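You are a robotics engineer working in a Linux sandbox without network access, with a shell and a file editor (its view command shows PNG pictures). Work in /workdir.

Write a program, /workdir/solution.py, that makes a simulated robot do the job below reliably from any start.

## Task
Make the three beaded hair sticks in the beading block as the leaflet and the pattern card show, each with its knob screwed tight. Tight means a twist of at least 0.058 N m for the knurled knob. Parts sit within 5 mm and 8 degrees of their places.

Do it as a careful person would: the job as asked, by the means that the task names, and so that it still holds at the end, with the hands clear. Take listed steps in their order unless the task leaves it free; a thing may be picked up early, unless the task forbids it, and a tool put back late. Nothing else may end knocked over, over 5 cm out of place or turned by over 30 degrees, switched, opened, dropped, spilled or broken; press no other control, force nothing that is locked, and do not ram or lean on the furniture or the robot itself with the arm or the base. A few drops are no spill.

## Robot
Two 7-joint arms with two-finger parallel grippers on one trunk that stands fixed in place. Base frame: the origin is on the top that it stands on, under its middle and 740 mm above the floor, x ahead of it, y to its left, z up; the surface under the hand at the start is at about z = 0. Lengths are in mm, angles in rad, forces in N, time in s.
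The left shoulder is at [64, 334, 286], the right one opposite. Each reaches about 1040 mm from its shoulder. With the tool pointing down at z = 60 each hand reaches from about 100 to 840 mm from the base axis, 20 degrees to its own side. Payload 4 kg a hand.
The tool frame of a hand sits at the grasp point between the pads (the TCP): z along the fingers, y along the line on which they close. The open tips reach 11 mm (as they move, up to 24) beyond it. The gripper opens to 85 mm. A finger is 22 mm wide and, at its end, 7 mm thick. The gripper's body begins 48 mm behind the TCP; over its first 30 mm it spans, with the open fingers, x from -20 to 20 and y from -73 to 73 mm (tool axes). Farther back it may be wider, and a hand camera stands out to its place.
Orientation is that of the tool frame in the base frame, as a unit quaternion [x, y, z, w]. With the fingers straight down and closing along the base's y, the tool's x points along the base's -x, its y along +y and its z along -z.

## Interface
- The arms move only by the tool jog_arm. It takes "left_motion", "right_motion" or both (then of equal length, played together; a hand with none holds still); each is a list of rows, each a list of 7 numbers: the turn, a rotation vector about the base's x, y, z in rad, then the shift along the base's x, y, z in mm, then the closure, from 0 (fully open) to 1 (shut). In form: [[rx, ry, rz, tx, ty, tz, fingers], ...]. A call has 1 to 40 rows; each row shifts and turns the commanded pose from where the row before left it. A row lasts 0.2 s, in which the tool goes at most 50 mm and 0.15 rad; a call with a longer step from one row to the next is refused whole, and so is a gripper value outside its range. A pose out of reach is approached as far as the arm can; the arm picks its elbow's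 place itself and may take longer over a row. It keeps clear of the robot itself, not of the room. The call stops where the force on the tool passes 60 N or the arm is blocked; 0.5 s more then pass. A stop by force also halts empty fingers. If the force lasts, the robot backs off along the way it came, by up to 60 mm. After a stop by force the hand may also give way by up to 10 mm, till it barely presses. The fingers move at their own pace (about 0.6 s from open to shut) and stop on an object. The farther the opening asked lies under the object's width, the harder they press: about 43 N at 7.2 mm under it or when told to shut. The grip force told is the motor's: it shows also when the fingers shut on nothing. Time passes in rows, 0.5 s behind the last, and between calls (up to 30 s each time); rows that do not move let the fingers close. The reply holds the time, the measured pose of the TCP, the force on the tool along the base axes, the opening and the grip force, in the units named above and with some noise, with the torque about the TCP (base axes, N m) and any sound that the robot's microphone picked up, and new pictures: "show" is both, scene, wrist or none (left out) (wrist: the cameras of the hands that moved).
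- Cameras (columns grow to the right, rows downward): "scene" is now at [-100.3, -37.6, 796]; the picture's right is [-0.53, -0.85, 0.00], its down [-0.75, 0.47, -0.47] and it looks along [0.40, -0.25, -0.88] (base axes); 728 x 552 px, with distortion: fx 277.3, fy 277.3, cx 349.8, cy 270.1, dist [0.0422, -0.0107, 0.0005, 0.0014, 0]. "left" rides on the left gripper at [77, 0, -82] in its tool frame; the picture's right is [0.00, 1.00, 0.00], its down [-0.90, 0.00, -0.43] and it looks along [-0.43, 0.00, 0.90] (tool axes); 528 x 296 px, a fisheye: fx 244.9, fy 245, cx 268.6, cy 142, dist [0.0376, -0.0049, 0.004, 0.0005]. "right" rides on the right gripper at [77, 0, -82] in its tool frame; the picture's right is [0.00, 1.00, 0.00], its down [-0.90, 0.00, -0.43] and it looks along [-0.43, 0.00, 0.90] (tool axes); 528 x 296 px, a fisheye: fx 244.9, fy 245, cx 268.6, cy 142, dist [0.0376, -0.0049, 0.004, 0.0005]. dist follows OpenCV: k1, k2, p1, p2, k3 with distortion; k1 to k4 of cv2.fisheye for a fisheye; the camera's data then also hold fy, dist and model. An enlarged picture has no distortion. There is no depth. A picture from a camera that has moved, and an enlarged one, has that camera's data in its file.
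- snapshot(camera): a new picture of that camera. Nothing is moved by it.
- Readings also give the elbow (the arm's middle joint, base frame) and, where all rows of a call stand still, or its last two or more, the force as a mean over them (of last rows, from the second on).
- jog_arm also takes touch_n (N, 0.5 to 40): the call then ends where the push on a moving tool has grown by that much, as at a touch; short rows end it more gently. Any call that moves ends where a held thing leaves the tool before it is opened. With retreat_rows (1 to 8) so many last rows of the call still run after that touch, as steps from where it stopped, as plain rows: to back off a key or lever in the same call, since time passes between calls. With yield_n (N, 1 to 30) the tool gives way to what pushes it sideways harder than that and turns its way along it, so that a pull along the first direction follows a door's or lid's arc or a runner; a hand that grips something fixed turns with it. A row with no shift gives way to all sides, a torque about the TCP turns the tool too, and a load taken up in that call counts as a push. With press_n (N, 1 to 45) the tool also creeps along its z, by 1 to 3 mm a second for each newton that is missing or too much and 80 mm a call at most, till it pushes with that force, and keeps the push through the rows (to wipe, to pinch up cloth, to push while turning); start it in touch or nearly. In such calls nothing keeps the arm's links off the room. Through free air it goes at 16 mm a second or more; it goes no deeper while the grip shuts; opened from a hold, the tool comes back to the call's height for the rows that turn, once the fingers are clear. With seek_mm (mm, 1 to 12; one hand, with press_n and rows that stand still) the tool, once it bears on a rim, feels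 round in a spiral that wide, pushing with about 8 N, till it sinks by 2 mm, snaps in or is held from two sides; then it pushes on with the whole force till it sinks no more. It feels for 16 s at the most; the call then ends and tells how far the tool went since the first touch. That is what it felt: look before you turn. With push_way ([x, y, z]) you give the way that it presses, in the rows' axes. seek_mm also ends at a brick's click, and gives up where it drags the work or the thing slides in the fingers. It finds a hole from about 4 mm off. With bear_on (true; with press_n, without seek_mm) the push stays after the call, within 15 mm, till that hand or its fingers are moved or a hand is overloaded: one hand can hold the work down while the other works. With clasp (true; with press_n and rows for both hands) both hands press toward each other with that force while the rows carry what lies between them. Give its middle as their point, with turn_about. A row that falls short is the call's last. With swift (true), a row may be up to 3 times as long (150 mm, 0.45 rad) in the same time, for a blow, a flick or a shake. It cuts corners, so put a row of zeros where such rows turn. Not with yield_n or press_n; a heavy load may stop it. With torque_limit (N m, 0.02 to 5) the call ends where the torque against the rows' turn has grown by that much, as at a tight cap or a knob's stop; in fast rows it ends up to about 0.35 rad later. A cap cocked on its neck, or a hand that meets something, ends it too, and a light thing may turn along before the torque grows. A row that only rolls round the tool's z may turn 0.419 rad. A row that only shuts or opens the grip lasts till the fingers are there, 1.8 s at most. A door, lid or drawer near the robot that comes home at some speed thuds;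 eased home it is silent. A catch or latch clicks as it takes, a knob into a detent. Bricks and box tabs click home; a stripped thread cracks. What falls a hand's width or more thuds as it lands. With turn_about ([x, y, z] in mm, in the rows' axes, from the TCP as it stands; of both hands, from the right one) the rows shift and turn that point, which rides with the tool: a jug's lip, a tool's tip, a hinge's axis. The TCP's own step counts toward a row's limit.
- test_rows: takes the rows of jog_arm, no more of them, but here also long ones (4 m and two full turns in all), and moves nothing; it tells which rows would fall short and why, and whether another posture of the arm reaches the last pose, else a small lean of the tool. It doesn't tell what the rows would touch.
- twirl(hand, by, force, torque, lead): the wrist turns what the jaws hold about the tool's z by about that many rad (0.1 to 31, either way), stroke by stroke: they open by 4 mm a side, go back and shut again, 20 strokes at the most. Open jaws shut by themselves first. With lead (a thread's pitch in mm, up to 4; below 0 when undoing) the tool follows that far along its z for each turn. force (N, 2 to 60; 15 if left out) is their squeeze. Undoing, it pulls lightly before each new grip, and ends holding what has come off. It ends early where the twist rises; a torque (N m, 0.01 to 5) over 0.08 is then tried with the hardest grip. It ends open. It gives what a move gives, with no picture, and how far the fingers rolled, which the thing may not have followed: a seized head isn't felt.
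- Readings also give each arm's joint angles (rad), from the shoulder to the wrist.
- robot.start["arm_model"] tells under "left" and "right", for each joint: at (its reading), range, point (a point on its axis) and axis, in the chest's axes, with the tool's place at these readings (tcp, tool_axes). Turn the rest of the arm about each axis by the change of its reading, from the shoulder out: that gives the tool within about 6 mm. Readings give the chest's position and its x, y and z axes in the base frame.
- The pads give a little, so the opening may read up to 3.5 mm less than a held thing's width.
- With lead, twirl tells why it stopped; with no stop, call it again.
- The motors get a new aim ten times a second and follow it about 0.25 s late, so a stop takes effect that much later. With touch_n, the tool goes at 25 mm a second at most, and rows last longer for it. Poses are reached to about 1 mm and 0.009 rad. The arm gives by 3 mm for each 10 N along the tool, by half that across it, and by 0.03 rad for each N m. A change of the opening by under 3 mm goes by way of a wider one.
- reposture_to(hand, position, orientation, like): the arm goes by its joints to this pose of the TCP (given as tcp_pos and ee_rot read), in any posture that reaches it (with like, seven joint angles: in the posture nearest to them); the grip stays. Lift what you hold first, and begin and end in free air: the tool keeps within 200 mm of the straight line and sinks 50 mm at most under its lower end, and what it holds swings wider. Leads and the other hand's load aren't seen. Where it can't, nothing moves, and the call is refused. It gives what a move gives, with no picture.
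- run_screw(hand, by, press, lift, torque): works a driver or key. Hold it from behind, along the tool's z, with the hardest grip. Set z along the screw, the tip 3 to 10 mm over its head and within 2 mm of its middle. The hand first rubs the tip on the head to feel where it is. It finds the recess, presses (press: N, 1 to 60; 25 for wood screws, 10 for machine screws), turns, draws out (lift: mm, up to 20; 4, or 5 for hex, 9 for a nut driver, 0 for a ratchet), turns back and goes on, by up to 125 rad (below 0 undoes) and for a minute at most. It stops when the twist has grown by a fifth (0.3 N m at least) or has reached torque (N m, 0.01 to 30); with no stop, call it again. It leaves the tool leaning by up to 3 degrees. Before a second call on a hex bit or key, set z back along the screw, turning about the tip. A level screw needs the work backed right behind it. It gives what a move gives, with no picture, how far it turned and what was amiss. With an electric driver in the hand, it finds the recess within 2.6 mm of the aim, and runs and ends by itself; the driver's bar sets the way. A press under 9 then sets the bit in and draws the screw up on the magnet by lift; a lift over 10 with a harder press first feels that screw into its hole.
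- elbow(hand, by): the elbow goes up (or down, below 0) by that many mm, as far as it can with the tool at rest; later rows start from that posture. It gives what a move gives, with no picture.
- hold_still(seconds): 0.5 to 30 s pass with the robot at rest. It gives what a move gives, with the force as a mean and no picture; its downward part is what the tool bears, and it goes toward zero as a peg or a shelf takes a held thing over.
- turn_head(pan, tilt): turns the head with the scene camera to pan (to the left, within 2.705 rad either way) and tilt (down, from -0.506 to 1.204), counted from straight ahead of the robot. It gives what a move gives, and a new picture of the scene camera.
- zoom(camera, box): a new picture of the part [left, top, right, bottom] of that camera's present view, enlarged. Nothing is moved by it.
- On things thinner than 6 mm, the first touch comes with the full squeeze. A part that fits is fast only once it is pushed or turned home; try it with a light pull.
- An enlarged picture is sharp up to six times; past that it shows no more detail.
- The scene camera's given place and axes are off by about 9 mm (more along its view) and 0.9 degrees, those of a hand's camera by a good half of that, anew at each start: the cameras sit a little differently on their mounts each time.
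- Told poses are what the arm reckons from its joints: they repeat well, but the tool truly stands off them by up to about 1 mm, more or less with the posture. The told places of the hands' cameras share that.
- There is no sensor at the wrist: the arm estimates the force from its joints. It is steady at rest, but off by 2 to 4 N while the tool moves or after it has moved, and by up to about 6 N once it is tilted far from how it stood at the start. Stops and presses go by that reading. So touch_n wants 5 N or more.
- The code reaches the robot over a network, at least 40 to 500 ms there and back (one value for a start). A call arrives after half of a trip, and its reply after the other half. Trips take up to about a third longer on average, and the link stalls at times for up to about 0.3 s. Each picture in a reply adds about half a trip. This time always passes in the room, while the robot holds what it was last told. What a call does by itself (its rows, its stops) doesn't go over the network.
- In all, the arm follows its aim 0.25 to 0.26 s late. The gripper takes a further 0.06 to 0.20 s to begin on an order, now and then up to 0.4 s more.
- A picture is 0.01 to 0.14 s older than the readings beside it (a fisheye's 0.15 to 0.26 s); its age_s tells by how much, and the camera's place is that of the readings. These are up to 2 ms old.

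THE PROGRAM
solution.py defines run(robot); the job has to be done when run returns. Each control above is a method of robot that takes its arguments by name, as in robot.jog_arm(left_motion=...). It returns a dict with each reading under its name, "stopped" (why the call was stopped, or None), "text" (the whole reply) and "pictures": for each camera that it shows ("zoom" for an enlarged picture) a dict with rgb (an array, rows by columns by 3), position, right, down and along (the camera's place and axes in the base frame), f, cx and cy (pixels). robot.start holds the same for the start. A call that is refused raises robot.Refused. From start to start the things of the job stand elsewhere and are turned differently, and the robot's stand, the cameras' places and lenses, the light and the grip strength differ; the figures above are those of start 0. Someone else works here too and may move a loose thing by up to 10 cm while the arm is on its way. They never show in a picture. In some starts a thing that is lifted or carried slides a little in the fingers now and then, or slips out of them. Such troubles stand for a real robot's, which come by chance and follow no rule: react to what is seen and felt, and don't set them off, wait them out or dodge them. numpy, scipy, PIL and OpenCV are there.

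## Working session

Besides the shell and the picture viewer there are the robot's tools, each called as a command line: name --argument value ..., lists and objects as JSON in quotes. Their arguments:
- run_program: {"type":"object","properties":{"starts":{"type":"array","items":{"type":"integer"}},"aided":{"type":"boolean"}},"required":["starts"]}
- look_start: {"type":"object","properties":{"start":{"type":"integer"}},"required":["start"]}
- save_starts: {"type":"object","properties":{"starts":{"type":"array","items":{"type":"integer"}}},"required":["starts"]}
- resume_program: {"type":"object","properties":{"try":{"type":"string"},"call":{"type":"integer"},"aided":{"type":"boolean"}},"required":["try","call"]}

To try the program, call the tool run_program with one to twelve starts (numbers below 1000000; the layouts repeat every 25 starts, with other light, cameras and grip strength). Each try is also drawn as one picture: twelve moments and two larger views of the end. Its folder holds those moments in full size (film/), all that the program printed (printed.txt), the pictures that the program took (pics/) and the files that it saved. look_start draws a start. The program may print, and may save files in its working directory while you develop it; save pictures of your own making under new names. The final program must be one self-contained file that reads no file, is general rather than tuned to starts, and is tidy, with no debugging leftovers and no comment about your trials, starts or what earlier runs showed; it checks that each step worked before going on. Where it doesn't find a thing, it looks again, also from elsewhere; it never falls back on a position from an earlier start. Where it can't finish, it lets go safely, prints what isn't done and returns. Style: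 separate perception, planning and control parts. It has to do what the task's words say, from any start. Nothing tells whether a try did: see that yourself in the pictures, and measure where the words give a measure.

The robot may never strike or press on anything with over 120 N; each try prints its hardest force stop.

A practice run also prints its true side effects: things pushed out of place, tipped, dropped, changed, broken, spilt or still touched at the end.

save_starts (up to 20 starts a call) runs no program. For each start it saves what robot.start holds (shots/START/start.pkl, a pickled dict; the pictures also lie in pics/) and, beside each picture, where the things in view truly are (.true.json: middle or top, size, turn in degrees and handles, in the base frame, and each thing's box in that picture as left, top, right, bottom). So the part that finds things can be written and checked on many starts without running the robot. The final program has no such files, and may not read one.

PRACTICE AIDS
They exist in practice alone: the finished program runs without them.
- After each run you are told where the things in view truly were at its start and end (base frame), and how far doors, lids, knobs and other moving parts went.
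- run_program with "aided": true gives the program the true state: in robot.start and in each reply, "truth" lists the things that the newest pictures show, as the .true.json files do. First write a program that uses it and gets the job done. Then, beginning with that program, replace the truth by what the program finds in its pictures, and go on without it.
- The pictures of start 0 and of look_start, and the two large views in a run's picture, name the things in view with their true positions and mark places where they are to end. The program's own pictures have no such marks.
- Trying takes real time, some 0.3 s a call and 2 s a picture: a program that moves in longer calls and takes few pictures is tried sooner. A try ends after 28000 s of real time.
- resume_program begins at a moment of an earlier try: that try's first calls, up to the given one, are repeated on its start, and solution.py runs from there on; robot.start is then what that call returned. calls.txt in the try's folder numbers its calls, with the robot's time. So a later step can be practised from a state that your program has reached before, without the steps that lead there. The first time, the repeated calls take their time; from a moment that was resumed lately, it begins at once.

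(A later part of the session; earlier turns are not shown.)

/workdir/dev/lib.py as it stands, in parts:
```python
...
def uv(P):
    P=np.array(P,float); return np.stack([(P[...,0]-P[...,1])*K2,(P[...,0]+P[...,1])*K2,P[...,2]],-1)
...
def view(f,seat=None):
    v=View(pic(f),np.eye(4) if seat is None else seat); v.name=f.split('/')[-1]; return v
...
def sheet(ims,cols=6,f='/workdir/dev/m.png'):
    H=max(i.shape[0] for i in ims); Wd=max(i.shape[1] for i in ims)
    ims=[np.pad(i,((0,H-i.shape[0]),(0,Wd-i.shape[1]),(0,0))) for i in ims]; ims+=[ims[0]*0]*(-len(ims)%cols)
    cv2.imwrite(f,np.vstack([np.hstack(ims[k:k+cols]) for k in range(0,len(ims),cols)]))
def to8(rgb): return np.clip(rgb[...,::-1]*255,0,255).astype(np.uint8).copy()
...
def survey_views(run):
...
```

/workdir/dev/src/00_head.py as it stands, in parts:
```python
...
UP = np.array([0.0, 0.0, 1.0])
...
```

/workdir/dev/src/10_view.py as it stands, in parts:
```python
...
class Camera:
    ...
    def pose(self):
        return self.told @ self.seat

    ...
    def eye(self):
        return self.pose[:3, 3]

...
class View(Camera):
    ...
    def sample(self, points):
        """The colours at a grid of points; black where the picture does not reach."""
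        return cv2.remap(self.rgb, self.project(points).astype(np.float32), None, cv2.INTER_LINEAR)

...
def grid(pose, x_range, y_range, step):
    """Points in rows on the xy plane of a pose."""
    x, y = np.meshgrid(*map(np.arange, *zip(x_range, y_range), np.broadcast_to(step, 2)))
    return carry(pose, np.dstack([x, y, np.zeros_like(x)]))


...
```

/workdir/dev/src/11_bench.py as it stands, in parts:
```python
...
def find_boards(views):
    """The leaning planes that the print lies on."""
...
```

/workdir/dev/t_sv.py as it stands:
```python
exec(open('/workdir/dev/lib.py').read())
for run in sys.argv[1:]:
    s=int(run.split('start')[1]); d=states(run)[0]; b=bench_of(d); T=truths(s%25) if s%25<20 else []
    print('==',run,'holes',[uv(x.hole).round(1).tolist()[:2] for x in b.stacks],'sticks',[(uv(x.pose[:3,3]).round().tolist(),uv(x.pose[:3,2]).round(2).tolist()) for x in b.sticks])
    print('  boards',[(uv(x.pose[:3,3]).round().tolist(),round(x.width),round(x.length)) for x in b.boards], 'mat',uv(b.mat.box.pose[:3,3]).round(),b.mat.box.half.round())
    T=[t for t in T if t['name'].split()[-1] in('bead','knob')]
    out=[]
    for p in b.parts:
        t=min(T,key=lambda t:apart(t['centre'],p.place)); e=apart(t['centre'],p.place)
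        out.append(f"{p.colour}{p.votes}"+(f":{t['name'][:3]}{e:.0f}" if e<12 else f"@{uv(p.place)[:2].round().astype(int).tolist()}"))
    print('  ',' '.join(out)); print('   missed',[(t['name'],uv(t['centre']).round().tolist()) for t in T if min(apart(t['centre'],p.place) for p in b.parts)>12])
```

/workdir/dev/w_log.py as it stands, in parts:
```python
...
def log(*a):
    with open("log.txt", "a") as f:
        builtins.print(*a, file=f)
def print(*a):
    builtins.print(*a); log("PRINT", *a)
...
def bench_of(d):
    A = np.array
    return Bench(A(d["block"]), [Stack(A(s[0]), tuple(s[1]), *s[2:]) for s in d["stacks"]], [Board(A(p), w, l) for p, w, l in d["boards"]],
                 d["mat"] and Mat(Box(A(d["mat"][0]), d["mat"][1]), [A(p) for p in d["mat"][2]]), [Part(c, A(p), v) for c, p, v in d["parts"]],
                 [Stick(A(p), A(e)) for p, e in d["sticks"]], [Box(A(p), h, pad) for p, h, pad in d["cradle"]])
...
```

run_program --starts '[4,5,6,7,8,9,10,11]'

```text
start 4: the program ran to its end; ended at 98 s after 55 calls; force stops 0; side effects: none; picture: runs/022_start4/film.png
truly, at the start (base frame, mm): hair stick middle [29.0, -210.0, 20.0], turned 45.0 degrees; cube bead middle [304.0, -451.0, 7.0], turned -169.0 degrees; disc bead middle [574.0, -766.0, 5.0], turned -27.0 degrees; barrel bead middle [505.0, -594.0, 15.0], turned 129.0 degrees; hexagon bead middle [348.0, -664.0, 6.0], turned 77.0 degrees; hair stick middle [63.0, -176.0, 20.0], turned 45.0 degrees; barrel bead middle [421.0, -332.0, 7.0], turned 159.0 degrees; hexagon bead middle [625.0, -676.0, 6.0], turned 95.0 degrees; cube bead middle [430.0, -715.0, 7.0], turned 162.0 degrees; disc bead middle [182.0, -411.0, 5.0], turned 119.0 degrees; hair stick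 middle [97.0, -142.0, 20.0], turned 45.0 degrees; disc bead middle [216.0, -356.0, 5.0], turned -65.0 degrees; cube bead middle [347.0, -293.0, 7.0], turned 161.0 degrees; hexagon bead middle [153.0, -516.0, 6.0], turned -115.0 degrees; barrel bead middle [157.0, -364.0, 7.0], turned -162.0 degrees; knurled knob middle [384.0, -695.0, 8.0], turned -49.0 degrees
truly, at the end (base frame, mm): hair stick middle [29.0, -210.0, 20.0], turned 45.0 degrees; cube bead middle [304.0, -451.0, 7.0], turned -169.0 degrees; disc bead middle [574.0, -766.0, 5.0], turned -27.0 degrees; barrel bead middle [505.0, -594.0, 15.0], turned 129.0 degrees; hexagon bead middle [348.0, -664.0, 6.0], turned 77.0 degrees; hair stick middle [63.0, -176.0, 20.0], turned 45.0 degrees; barrel bead middle [421.0, -332.0, 7.0], turned 159.0 degrees; hexagon bead middle [625.0, -676.0, 6.0], turned 95.0 degrees; cube bead middle [430.0, -715.0, 7.0], turned 162.0 degrees; disc bead middle [182.0, -411.0, 5.0], turned 119.0 degrees; hair stick middle [97.0, -142.0, 20.0], turned 45.0 degrees; disc bead middle [216.0, -356.0, 5.0], turned -65.0 degrees; cube bead middle [347.0, -293.0, 7.0], turned 161.0 degrees; hexagon bead middle [153.0, -516.0, 6.0], turned -115.0 degrees; barrel bead middle [157.0, -364.0, 7.0], turned -162.0 degrees; knurled knob middle [384.0, -695.0, 8.0], turned -49.0 degrees
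29 3 2 15 97.7 ('teal', 'white', 'pink', 'yellow')

start 5: the program ran to its end; ended at 95 s after 53 calls; force stops 0; side effects: none; picture: runs/022_start5/film.png
truly, at the start (base frame, mm): hair stick middle [29.0, -210.0, 20.0], turned 45.0 degrees; cube bead middle [256.0, -576.0, 7.0], turned 16.0 degrees; disc bead middle [222.0, -404.0, 5.0], turned 152.0 degrees; barrel bead middle [369.0, -336.0, 7.0], turned 149.0 degrees; hexagon bead middle [262.0, -526.0, 6.0], turned 29.0 degrees; hair stick middle [63.0, -176.0, 20.0], turned 45.0 degrees; barrel bead middle [559.0, -717.0, 7.0], turned 14.0 degrees; hexagon bead middle [314.0, -459.0, 6.0], turned -49.0 degrees; cube bead middle [409.0, -493.0, 15.0], turned -22.0 degrees; disc bead middle [473.0, -600.0, 13.0], turned -155.0 degrees; hair stick middle [97.0, -142.0, 20.0], turned 45.0 degrees; disc bead middle [495.0, -469.0, 5.0], turned 127.0 degrees; cube bead middle [332.0, -290.0, 7.0], turned -136.0 degrees; hexagon bead middle [344.0, -665.0, 6.0], turned -94.0 degrees; barrel bead middle [114.0, -430.0, 7.0], turned -130.0 degrees; knurled knob middle [434.0, -362.0, 8.0], turned 103.0 degrees
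truly, at the end (base frame, mm): hair stick middle [29.0, -210.0, 20.0], turned 45.0 degrees; cube bead middle [256.0, -576.0, 7.0], turned 16.0 degrees; disc bead middle [222.0, -404.0, 5.0], turned 152.0 degrees; barrel bead middle [369.0, -336.0, 7.0], turned 149.0 degrees; hexagon bead middle [262.0, -526.0, 6.0], turned 29.0 degrees; hair stick middle [63.0, -176.0, 20.0], turned 45.0 degrees; barrel bead middle [559.0, -717.0, 7.0], turned 14.0 degrees; hexagon bead middle [314.0, -459.0, 6.0], turned -49.0 degrees; cube bead middle [409.0, -493.0, 15.0], turned -22.0 degrees; disc bead middle [473.0, -600.0, 13.0], turned -155.0 degrees; hair stick middle [97.0, -142.0, 20.0], turned 45.0 degrees; disc bead middle [495.0, -469.0, 5.0], turned 127.0 degrees; cube bead middle [332.0, -290.0, 7.0], turned -136.0 degrees; hexagon bead middle [344.0, -665.0, 6.0], turned -94.0 degrees; barrel bead middle [114.0, -430.0, 7.0], turned -130.0 degrees; knurled knob middle [434.0, -362.0, 8.0], turned 103.0 degrees
17 3 2 15 94.5 ('teal', 'white', 'pink', 'yellow')

start 6: the program ran to its end; ended at 103 s after 53 calls; force stops 0; side effects: none; picture: runs/022_start6/film.png
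truly, at the start (base frame, mm): hair stick middle [29.0, -210.0, 20.0], turned 45.0 degrees; cube bead middle [522.0, -472.0, 7.0], turned -55.0 degrees; disc bead middle [196.0, -372.0, 5.0], turned 160.0 degrees; barrel bead middle [352.0, -533.0, 15.0], turned 101.0 degrees; hexagon bead middle [389.0, -567.0, 14.0], turned -19.0 degrees; hair stick middle [63.0, -176.0, 20.0], turned 45.0 degrees; barrel bead middle [460.0, -638.0, 15.0], turned -136.0 degrees; hexagon bead middle [145.0, -360.0, 6.0], turned -70.0 degrees; cube bead middle [491.0, -613.0, 15.0], turned 164.0 degrees; disc bead middle [253.0, -219.0, 5.0], turned -177.0 degrees; hair stick middle [97.0, -142.0, 20.0], turned 45.0 degrees; disc bead middle [347.0, -321.0, 5.0], turned -2.0 degrees; cube bead middle [197.0, -435.0, 7.0], turned 63.0 degrees; hexagon bead middle [411.0, -491.0, 14.0], turned 49.0 degrees; barrel bead middle [284.0, -472.0, 7.0], turned -147.0 degrees; knurled knob middle [248.0, -531.0, 8.0], turned -23.0 degrees
truly, at the end (base frame, mm): hair stick middle [29.0, -210.0, 20.0], turned 45.0 degrees; cube bead middle [522.0, -472.0, 7.0], turned -55.0 degrees; disc bead middle [196.0, -372.0, 5.0], turned 160.0 degrees; barrel bead middle [352.0, -533.0, 15.0], turned 101.0 degrees; hexagon bead middle [389.0, -567.0, 14.0], turned -19.0 degrees; hair stick middle [63.0, -176.0, 20.0], turned 45.0 degrees; barrel bead middle [460.0, -638.0, 15.0], turned -136.0 degrees; hexagon bead middle [145.0, -360.0, 6.0], turned -70.0 degrees; cube bead middle [491.0, -613.0, 15.0], turned 164.0 degrees; disc bead middle [253.0, -219.0, 5.0], turned -177.0 degrees; hair stick middle [97.0, -142.0, 20.0], turned 45.0 degrees; disc bead middle [347.0, -321.0, 5.0], turned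 -2.0 degrees; cube bead middle [197.0, -435.0, 7.0], turned 63.0 degrees; hexagon bead middle [411.0, -491.0, 14.0], turned 49.0 degrees; barrel bead middle [284.0, -472.0, 7.0], turned -147.0 degrees; knurled knob middle [248.0, -531.0, 8.0], turned -23.0 degrees
18 3 2 15 102.3 ('teal', 'white', 'pink', 'yellow')

start 7: the program ran to its end; ended at 98 s after 53 calls; force stops 0; side effects: none; picture: runs/022_start7/film.png
truly, at the start (base frame, mm): hair stick middle [29.0, -210.0, 20.0], turned 45.0 degrees; cube bead middle [447.0, -355.0, 7.0], turned 126.0 degrees; disc bead middle [296.0, -249.0, 5.0], turned -19.0 degrees; barrel bead middle [640.0, -588.0, 7.0], turned 174.0 degrees; hexagon bead middle [360.0, -288.0, 6.0], turned 135.0 degrees; hair stick middle [63.0, -176.0, 20.0], turned 45.0 degrees; barrel bead middle [515.0, -486.0, 7.0], turned 169.0 degrees; hexagon bead middle [527.0, -449.0, 6.0], turned 133.0 degrees; cube bead middle [623.0, -686.0, 7.0], turned 10.0 degrees; disc bead middle [131.0, -401.0, 5.0], turned -67.0 degrees; hair stick middle [97.0, -142.0, 20.0], turned 45.0 degrees; disc bead middle [587.0, -496.0, 5.0], turned 126.0 degrees; cube bead middle [410.0, -550.0, 15.0], turned 22.0 degrees; hexagon bead middle [165.0, -441.0, 6.0], turned -11.0 degrees; barrel bead middle [305.0, -623.0, 7.0], turned -23.0 degrees; knurled knob middle [369.0, -733.0, 8.0], turned -70.0 degrees
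truly, at the end (base frame, mm): hair stick middle [29.0, -210.0, 20.0], turned 45.0 degrees; cube bead middle [447.0, -355.0, 7.0], turned 126.0 degrees; disc bead middle [296.0, -249.0, 5.0], turned -19.0 degrees; barrel bead middle [640.0, -588.0, 7.0], turned 174.0 degrees; hexagon bead middle [360.0, -288.0, 6.0], turned 135.0 degrees; hair stick middle [63.0, -176.0, 20.0], turned 45.0 degrees; barrel bead middle [515.0, -486.0, 7.0], turned 169.0 degrees; hexagon bead middle [527.0, -449.0, 6.0], turned 133.0 degrees; cube bead middle [623.0, -686.0, 7.0], turned 10.0 degrees; disc bead middle [131.0, -401.0, 5.0], turned -67.0 degrees; hair stick middle [97.0, -142.0, 20.0], turned 45.0 degrees; disc bead middle [587.0, -496.0, 5.0], turned 126.0 degrees; cube bead middle [410.0, -550.0, 15.0], turned 22.0 degrees; hexagon bead middle [165.0, -441.0, 6.0], turned -11.0 degrees; barrel bead middle [305.0, -623.0, 7.0], turned -23.0 degrees; knurled knob middle [369.0, -733.0, 8.0], turned -70.0 degrees
30 3 2 2 96.9 ('teal', 'white', 'pink', 'yellow')

start 8: the program ran to its end; ended at 90 s after 78 calls; force stops 0; side effects: none; picture: runs/022_start8/film.png
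truly, at the start (base frame, mm): hair stick middle [29.0, -210.0, 20.0], turned 45.0 degrees; cube bead middle [213.0, -413.0, 7.0], turned 161.0 degrees; disc bead middle [265.0, -404.0, 5.0], turned -29.0 degrees; barrel bead middle [448.0, -428.0, 7.0], turned 154.0 degrees; hexagon bead middle [628.0, -516.0, 6.0], turned 150.0 degrees; hair stick middle [63.0, -176.0, 20.0], turned 45.0 degrees; barrel bead middle [459.0, -363.0, 7.0], turned 127.0 degrees; hexagon bead middle [414.0, -315.0, 6.0], turned 29.0 degrees; cube bead middle [421.0, -572.0, 15.0], turned 127.0 degrees; disc bead middle [455.0, -792.0, 5.0], turned -134.0 degrees; hair stick middle [97.0, -142.0, 20.0], turned 45.0 degrees; disc bead middle [301.0, -615.0, 5.0], turned 92.0 degrees; cube bead middle [274.0, -464.0, 7.0], turned -111.0 degrees; hexagon bead middle [626.0, -583.0, 6.0], turned 97.0 degrees; barrel bead middle [181.0, -452.0, 7.0], turned 91.0 degrees; knurled knob middle [545.0, -473.0, 8.0], turned -161.0 degrees
truly, at the end (base frame, mm): hair stick middle [29.0, -210.0, 20.0], turned 45.0 degrees; cube bead middle [213.0, -413.0, 7.0], turned 161.0 degrees; disc bead middle [265.0, -404.0, 5.0], turned -29.0 degrees; barrel bead middle [448.0, -428.0, 7.0], turned 154.0 degrees; hexagon bead middle [628.0, -516.0, 6.0], turned 150.0 degrees; hair stick middle [63.0, -176.0, 20.0], turned 45.0 degrees; barrel bead middle [459.0, -363.0, 7.0], turned 127.0 degrees; hexagon bead middle [414.0, -315.0, 6.0], turned 29.0 degrees; cube bead middle [421.0, -572.0, 15.0], turned 127.0 degrees; disc bead middle [455.0, -792.0, 5.0], turned -134.0 degrees; hair stick middle [97.0, -142.0, 20.0], turned 45.0 degrees; disc bead middle [301.0, -615.0, 5.0], turned 92.0 degrees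; cube bead middle [274.0, -464.0, 7.0], turned -111.0 degrees; hexagon bead middle [626.0, -583.0, 6.0], turned 97.0 degrees; barrel bead middle [181.0, -452.0, 7.0], turned 91.0 degrees; knurled knob middle [545.0, -473.0, 8.0], turned -161.0 degrees
line 2382, in guarded
    try: f(Proxy(robot))
         ~^^^^^^^^^^^^^^
  File "solution.py", line 2387, in _go
    job = Job(robot); persist(job.station, job.survey.run, 1)
                      ~~~~~~~^^^^^^^^^^^^^^^^^^^^^^^^^^^^^^^^
  File "solution.py", line 2373, in persist
    r = _persist(station, step, tries)
  File "solution.py", line 1866, in persist
    return step()
  File "solution.py", line 1784, in run
    for hole, wanted in zip(holes, self.read_card(board_views))]
                                   ~~~~~~~~~~~~~~^^^^^^^^^^^^^
  File "solution.py", line 1817, in read_card
    raise Trouble("the pattern card cannot be read")
<run_path>.Trouble: the pattern card cannot be read

start 9: the program ran to its end; ended at 93 s after 52 calls; force stops 0; side effects: none; picture: runs/022_start9/film.png
truly, at the start (base frame, mm): hair stick middle [29.0, -210.0, 20.0], turned 45.0 degrees; cube bead middle [219.0, -347.0, 7.0], turned 125.0 degrees; disc bead middle [277.0, -479.0, 5.0], turned -53.0 degrees; barrel bead middle [473.0, -780.0, 7.0], turned 153.0 degrees; hexagon bead middle [701.0, -556.0, 6.0], turned -84.0 degrees; hair stick middle [63.0, -176.0, 20.0], turned 45.0 degrees; barrel bead middle [181.0, -321.0, 7.0], turned -121.0 degrees; hexagon bead middle [415.0, -329.0, 6.0], turned 117.0 degrees; cube bead middle [644.0, -698.0, 7.0], turned 124.0 degrees; disc bead middle [602.0, -540.0, 5.0], turned -64.0 degrees; hair stick middle [97.0, -142.0, 20.0], turned 45.0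 degrees; disc bead middle [503.0, -464.0, 5.0], turned 0.0 degrees; cube bead middle [470.0, -388.0, 7.0], turned -95.0 degrees; hexagon bead middle [621.0, -597.0, 6.0], turned 18.0 degrees; barrel bead middle [354.0, -441.0, 7.0], turned -14.0 degrees; knurled knob middle [443.0, -543.0, 16.0], turned -110.0 degrees
truly, at the end (base frame, mm): hair stick middle [29.0, -210.0, 20.0], turned 45.0 degrees; cube bead middle [219.0, -347.0, 7.0], turned 125.0 degrees; disc bead middle [277.0, -479.0, 5.0], turned -53.0 degrees; barrel bead middle [473.0, -780.0, 7.0], turned 153.0 degrees; hexagon bead middle [701.0, -556.0, 6.0], turned -84.0 degrees; hair stick middle [63.0, -176.0, 20.0], turned 45.0 degrees; barrel bead middle [181.0, -321.0, 7.0], turned -121.0 degrees; hexagon bead middle [415.0, -329.0, 6.0], turned 117.0 degrees; cube bead middle [644.0, -698.0, 7.0], turned 124.0 degrees; disc bead middle [602.0, -540.0, 5.0], turned -64.0 degrees; hair stick middle [97.0, -142.0, 20.0], turned 45.0 degrees; disc bead middle [503.0, -464.0, 5.0], turned 0.0 degrees; cube bead middle [470.0, -388.0, 7.0], turned -95.0 degrees; hexagon bead middle [621.0, -597.0, 6.0], turned 18.0 degrees; barrel bead middle [354.0, -441.0, 7.0], turned -14.0 degrees; knurled knob middle [443.0, -543.0, 16.0], turned -110.0 degrees
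20 3 2 15 92.7 ('teal', 'white', 'pink', 'yellow')

start 10: the program ran to its end; ended at 108 s after 53 calls; force stops 0; side effects: none; picture: runs/022_start10/film.png
truly, at the start (base frame, mm): hair stick middle [29.0, -210.0, 20.0], turned 45.0 degrees; cube bead middle [148.0, -337.0, 7.0], turned -152.0 degrees; disc bead middle [462.0, -384.0, 5.0], turned 54.0 degrees; barrel bead middle [454.0, -504.0, 15.0], turned -67.0 degrees; hexagon bead middle [208.0, -364.0, 6.0], turned 151.0 degrees; hair stick middle [63.0, -176.0, 20.0], turned 45.0 degrees; barrel bead middle [364.0, -698.0, 7.0], turned -101.0 degrees; hexagon bead middle [400.0, -728.0, 6.0], turned 154.0 degrees; cube bead middle [225.0, -493.0, 7.0], turned 50.0 degrees; disc bead middle [272.0, -482.0, 5.0], turned -56.0 degrees; hair stick middle [97.0, -142.0, 20.0], turned 45.0 degrees; disc bead middle [526.0, -404.0, 5.0], turned -13.0 degrees; cube bead middle [205.0, -199.0, 7.0], turned 61.0 degrees; hexagon bead middle [270.0, -572.0, 6.0], turned -55.0 degrees; barrel bead middle [293.0, -443.0, 7.0], turned -54.0 degrees; knurled knob middle [633.0, -477.0, 8.0], turned -23.0 degrees
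truly, at the end (base frame, mm): hair stick middle [29.0, -210.0, 20.0], turned 45.0 degrees; cube bead middle [148.0, -337.0, 7.0], turned -152.0 degrees; disc bead middle [462.0, -384.0, 5.0], turned 54.0 degrees; barrel bead middle [454.0, -504.0, 15.0], turned -67.0 degrees; hexagon bead middle [208.0, -364.0, 6.0], turned 151.0 degrees; hair stick middle [63.0, -176.0, 20.0], turned 45.0 degrees; barrel bead middle [364.0, -698.0, 7.0], turned -101.0 degrees; hexagon bead middle [400.0, -728.0, 6.0], turned 154.0 degrees; cube bead middle [225.0, -493.0, 7.0], turned 50.0 degrees; disc bead middle [272.0, -482.0, 5.0], turned -56.0 degrees; hair stick middle [97.0, -142.0, 20.0], turned 45.0 degrees; disc bead middle [526.0, -404.0, 5.0], turned -13.0 degrees; cube bead middle [205.0, -199.0, 7.0], turned 61.0 degrees; hexagon bead middle [270.0, -572.0, 6.0], turned -55.0 degrees; barrel bead middle [293.0, -443.0, 7.0], turned -54.0 degrees; knurled knob middle [633.0, -477.0, 8.0], turned -23.0 degrees
17 3 2 15 106.9 ('teal', 'white', 'pink', 'yellow')

start 11: the program ran to its end; ended at 101 s after 53 calls; force stops 0; side effects: none; picture: runs/022_start11/film.png
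truly, at the start (base frame, mm): hair stick middle [29.0, -210.0, 20.0], turned 45.0 degrees; cube bead middle [533.0, -472.0, 7.0], turned 19.0 degrees; disc bead middle [459.0, -485.0, 13.0], turned 41.0 degrees; barrel bead middle [412.0, -730.0, 7.0], turned -44.0 degrees; hexagon bead middle [161.0, -480.0, 6.0], turned 143.0 degrees; hair stick middle [63.0, -176.0, 20.0], turned 45.0 degrees; barrel bead middle [205.0, -495.0, 7.0], turned 162.0 degrees; hexagon bead middle [270.0, -438.0, 6.0], turned 83.0 degrees; cube bead middle [374.0, -532.0, 15.0], turned 73.0 degrees; disc bead middle [336.0, -293.0, 5.0], turned -102.0 degrees; hair stick middle [97.0, -142.0, 20.0], turned 45.0 degrees; disc bead middle [233.0, -457.0, 5.0], turned 70.0 degrees; cube bead middle [513.0, -590.0, 15.0], turned -67.0 degrees; hexagon bead middle [436.0, -304.0, 6.0], turned -142.0 degrees; barrel bead middle [549.0, -769.0, 7.0], turned -175.0 degrees; knurled knob middle [570.0, -541.0, 8.0], turned -87.0 degrees
truly, at the end (base frame, mm): hair stick middle [29.0, -210.0, 20.0], turned 45.0 degrees; cube bead middle [533.0, -472.0, 7.0], turned 19.0 degrees; disc bead middle [459.0, -485.0, 13.0], turned 41.0 degrees; barrel bead middle [412.0, -730.0, 7.0], turned -44.0 degrees; hexagon bead middle [161.0, -480.0, 6.0], turned 143.0 degrees; hair stick middle [63.0, -176.0, 20.0], turned 45.0 degrees; barrel bead middle [205.0, -495.0, 7.0], turned 162.0 degrees; hexagon bead middle [270.0, -438.0, 6.0], turned 83.0 degrees; cube bead middle [374.0, -532.0, 15.0], turned 73.0 degrees; disc bead middle [336.0, -293.0, 5.0], turned -102.0 degrees; hair stick middle [97.0, -142.0, 20.0], turned 45.0 degrees; disc bead middle [233.0, -457.0, 5.0], turned 70.0 degrees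; cube bead middle [513.0, -590.0, 15.0], turned -67.0 degrees; hexagon bead middle [436.0, -304.0, 6.0], turned -142.0 degrees; barrel bead middle [549.0, -769.0, 7.0], turned -175.0 degrees; knurled knob middle [570.0, -541.0, 8.0], turned -87.0 degrees
15 3 2 15 100.1 ('teal', 'white', 'pink', 'yellow')
```

```bash
cd /workdir; python dev/t_sv.py 022_start{4,5,6,7,9,10,11}; grep -h "calibrate (" runs/022_start*/log.txt | cut -c18-140; python - <<'EOF'
exec(open('/workdir/dev/lib.py').read())
F=[f for f in sorted(glob.glob('runs/022_start8/pics/*_right.png'))][1:4]
seat=np.eye(4); V=[view(f,seat) for f in F]; B=find_boards(V); print([(uv(x.pose[:3,3]),x.width,x.length) for x in B])
ims=[]
for bd in B:
    P=grid(bd.pose,(0,bd.width),(0,bd.length),1); ims+=[to8(v.sample(P))[::-1] for v in V]
sheet(ims,3)
EOF
```

```text
== 022_start4 holes [[355.0, -40.6], [430.0, -40.5], [505.0, -40.4]] sticks [([191.0, -32.0, 19.0], [1.0, -0.01, -0.03]), ([191.0, -127.0, 20.0], [1.0, 0.0, 0.0]), ([191.0, -80.0, 19.0], [1.0, 0.0, -0.01])]
  boards [([63.0, 72.0, 0.0], 418, 328), ([572.0, 103.0, -0.0], 259, 328)] mat [719. -91.   4.] [ 74. 123.   4.]
   teal10:cub1 blue10:cub1 green9:hex1 yellow8:hex0 brass8:knu1 brass8@[515, -165] red8:dis1 teal8:cub1 pink8:bar0 white8:dis1 brass7@[875, -221] yellow7:hex1 purple7:bar1 pink7:bar4 white6:dis0 white3@[594, -49] white3@[594, -109] white3@[594, -76] white3@[810, -166] white3@[846, -22] white3@[757, 153] white2@[594, -126] white2@[594, -95] white2@[594, -147] white2@[811, 166] white2@[845, -81] brass1@[760, -326] brass1@[746, -308] brass1@[724, -293]
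   missed []
== 022_start5 holes [[354.4, -40.1], [429.4, -39.9], [504.3, -39.7]] sticks [([193.0, -127.0, 21.0], [1.0, 0.01, 0.03]), ([192.0, -31.0, 20.0], [1.0, -0.0, 0.0]), ([192.0, -80.0, 21.0], [1.0, -0.01, 0.0])]
  boards [([588.0, 92.0, 0.0], 262, 314), ([34.0, 189.0, 0.0], 421, 314)] mat [717. -90.   4.] [ 75. 125.   4.]
   blue9:cub2 yellow8:hex1 brass8@[629, 35] brass8:knu1 red8:dis2 green8:hex1 teal8:cub1 pink8:bar2 brass7@[800, -247] yellow7:hex1 pink7:bar1 white7:dis1 white7:dis0 teal6:cub1 purple4:bar1 white2@[959, -288] brass1@[549, -36]
   missed []
== 022_start6 holes [[354.5, -39.7], [429.5, -39.7], [504.5, -39.6]] sticks [([185.0, -133.0, 7.0], [1.0, 0.04, 0.08]), ([192.0, -31.0, 20.0], [1.0, 0.0, -0.0]), ([192.0, -79.0, 20.0], [1.0, 0.0, 0.02])]
  boards [([475.0, 189.0, 0.0], 263, 316), ([-25.0, 57.0, 0.0], 420, 316)] mat [718. -89.   4.] [ 75. 123.   4.]
   blue10:cub1 teal9:cub1 purple9:bar1 white9:dis1 yellow8:hex1 brass8@[660, 24] teal8:cub2 pink8:bar1 brass7@[596, -161] yellow7:hex2 green7:hex1 pink7:bar1 white6:dis1 red5:dis0 brass5:knu2 white3@[592, -65] white2@[960, -288] white2@[812, -13]
   missed []
== 022_start7 holes [[355.5, -40.3], [430.5, -40.3], [505.5, -40.3]] sticks [([192.0, -32.0, 19.0], [1.0, -0.01, -0.01]), ([196.0, -126.0, 26.0], [1.0, 0.01, 0.05]), ([192.0, -80.0, 18.0], [1.0, 0.01, 0.03])]
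  boards [([576.0, 116.0, 0.0], 257, 326), ([62.0, 147.0, 0.0], 418, 326)] mat [ 661. -117.    4.] [47. 64.  4.]
   brass9:knu1 green9:hex1 white9@[772, -40] white9@[772, -90] white9@[772, -140] brass8@[695, -232] blue8:cub1 pink8:bar2 white8@[671, -40] white8@[822, -140] white8@[822, -90] red7:dis2 purple7:bar1 white7@[722, -40] white7@[622, -40] white7@[822, -40] yellow6:hex2 brass6@[491, 49] teal5:cub2 yellow5:hex2 teal5:cub3 pink5:bar2 white5:dis2 white4:dis2 white3@[633, -167] white3@[787, -14] white2@[595, -146] white2@[603, -167] white2@[568, -41] white2@[595, -29]
   missed []
== 022_start9 holes [[354.6, -39.0], [429.6, -38.9], [504.6, -38.8]] sticks [([187.0, -130.0, 11.0], [1.0, -0.01, -0.02]), ([188.0, -32.0, 12.0], [1.0, 0.0, 0.02]), ([191.0, -79.0, 18.0], [1.0, 0.01, 0.02])]
  boards [([454.0, 181.0, 0.0], 261, 328), ([-25.0, 54.0, 0.0], 421, 328)] mat [718. -89.   4.] [ 76. 126.   4.]
   teal9:cub3 brass8@[760, -232] brass8@[504, -176] brass8:knu2 red8:dis2 pink8:bar2 white8:dis2 green7:hex2 pink6:bar2 white6:dis2 yellow5:hex2 blue5:cub2 purple4:bar2 teal4:cub3 yellow3:hex2 white2@[499, 22] white2@[767, -39] white2@[769, -88] white2@[770, -137] white2@[768, -12]
   missed []
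== 022_start10 holes [[354.9, -40.1], [429.9, -40.1], [504.9, -40.0]] sticks [([192.0, -128.0, 18.0], [1.0, 0.01, 0.02]), ([193.0, -32.0, 21.0], [1.0, -0.0, -0.02]), ([193.0, -80.0, 19.0], [1.0, 0.0, 0.02])]
  boards [([506.0, 166.0, 0.0], 263, 316), ([24.0, 143.0, 0.0], 422, 316)] mat [719. -91.   4.] [ 75. 123.   4.]
   yellow10:hex0 brass9@[816, 11] yellow8:hex0 red8:dis0 green8:hex1 teal8:cub1 purple8:bar0 pink8:bar0 pink8:bar1 teal7:cub3 white6:dis1 brass5:knu0 blue5:cub2 brass5@[469, 19] white5:dis1 white2@[807, -13] white2@[594, -29]
   missed []
== 022_start11 holes [[355.5, -40.1], [430.5, -40.2], [505.5, -40.2]] sticks [([192.0, -128.0, 19.0], [1.0, 0.02, 0.05]), ([192.0, -32.0, 19.0], [1.0, 0.0, 0.01]), ([192.0, -80.0, 19.0], [1.0, -0.0, 0.02])]
  boards [([559.0, 115.0, 0.0], 261, 317), ([90.0, 113.0, 0.0], 419, 317)] mat [719. -92.   4.] [ 73. 123.   4.]
   brass10:knu1 red10:dis1 yellow9:hex1 blue9:cub2 pink9:bar1 yellow8:hex1 teal8:cub1 purple8:bar1 white8:dis1 white8:dis2 brass7@[903, -44] teal6:cub1 brass5@[574, 84] green5:hex1 pink5:bar1
   missed []
 (12, [[354.9, -40.1, 50.0], [429.9, -40.1, 50.0], [504.9, -40.0, 50.0]], array([-2.7, -0.1, -0.8]))
 (5, [[355.1, -39.8, 50.0], [430.1, -39.9, 50.0], [505.1, -39.9, 50.0]], array([-3.3, -3.5, 10.7]))
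 (12, [[355.5, -40.1, 50.1], [430.5, -40.2, 50.1], [505.5, -40.2, 50.1]], array([-2.7, -1.5,  3.7]))
 (5, [[354.5, -40.6, 50.0], [429.5, -40.5, 50.0], [504.5, -40.5, 50.0]], array([ 3.5, -0.3,  2.8]))
 (12, [[355.0, -40.6, 50.3], [430.0, -40.5, 50.3], [505.0, -40.4, 50.3]], array([ 0.5, -7.5, -4.5]))
 (5, [[354.9, -39.9, 50.1], [429.9, -39.9, 50.1], [504.9, -39.9, 50.1]], array([-3.3,  0.9,  0.1]))
 (12, [[354.4, -40.1, 50.0], [429.4, -39.9, 50.0], [504.3, -39.7, 50.0]], array([-0.7, -1.1, 12.5]))
 (5, [[355.6, -39.8, 50.1], [430.6, -39.8, 50.1], [505.6, -39.8, 50.1]], array([-4.2, -0.9,  3.4]))
 (12, [[354.5, -39.7, 50.2], [429.5, -39.7, 50.2], [504.5, -39.6, 50.2]], array([1.9, 2.7, 4.5]))
 (5, [[355.1, -39.7, 50.1], [430.1, -39.7, 50.1], [505.1, -39.6, 50.1]], array([ 7.2, -1.4,  5.2]))
 (12, [[355.5, -40.3, 50.0], [430.5, -40.3, 50.0], [505.5, -40.3, 50.0]], array([ 2.3, -3.8, 10.7]))
 (5, [[355.4, -40.0, 50.8], [430.4, -40.1, 50.8], [505.4, -40.2, 50.8]], array([ 1.9,  1.7, -1.5]))
 (12, [[355.6, -39.4, 50.0], [430.6, -39.4, 50.0], [505.6, -39.4, 50.0]], array([-6.3, -2.5, -2.6]))
 (12, [[354.6, -39.0, 50.2], [429.6, -38.9, 50.2], [504.6, -38.8, 50.2]], array([-2.8,  6.9,  6.5]))
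 (5, [[354.9, -40.0, 50.5], [429.9, -39.8, 50.5], [504.9, -39.6, 50.5]], array([2.1, 4.6, 1.5]))
[(array([429.71, 129.89,   0.  ]), np.float64(371.2979344306567), np.float64(315.8386638110869)), (array([ 71.35, 152.46,   0.  ]), np.float64(423.1888232469936), np.float64(315.8386638110869))]
```

View /workdir/dev/m.png

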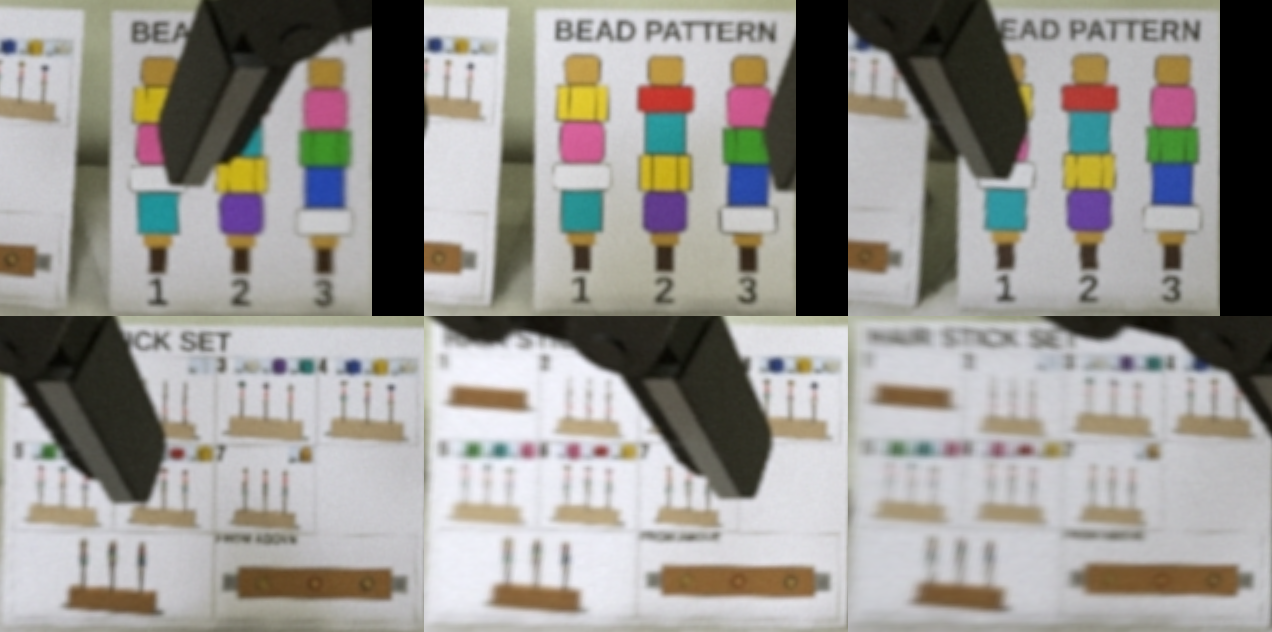

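```bash
cd /workdir; cat > dev/t_m.py <<'EOF'
exec(open('/workdir/dev/lib.py').read())
ims=[]
for run in sys.argv[1:]:
    S=survey_views(run); b=bench_of(S['state']); V=[v for v in S['table'] if v.fisheye]
    P=grid(b.block,(100,480),(-200,100),1.5)+8*UP
    pics=np.array([v.sample(P) for v in V]); L=np.log(pics+.02)
    blue=np.median(L@(-1,-.3,1),0); blue2=np.median(L@(-1,0,1),0); val=np.median(L.mean(3),0)
    g=lambda a,k: cv2.cvtColor(np.uint8(np.clip(128+(a-np.median(a))*k,0,255)),cv2.COLOR_GRAY2BGR)
    ims+=[to8(np.median(pics,0)),g(blue,500),g(val,200)]
sheet(ims,6)
EOF
python dev/t_m.py 022_start{7,9,4,5} 021_start{2,3}
```

```text
(no output)
```

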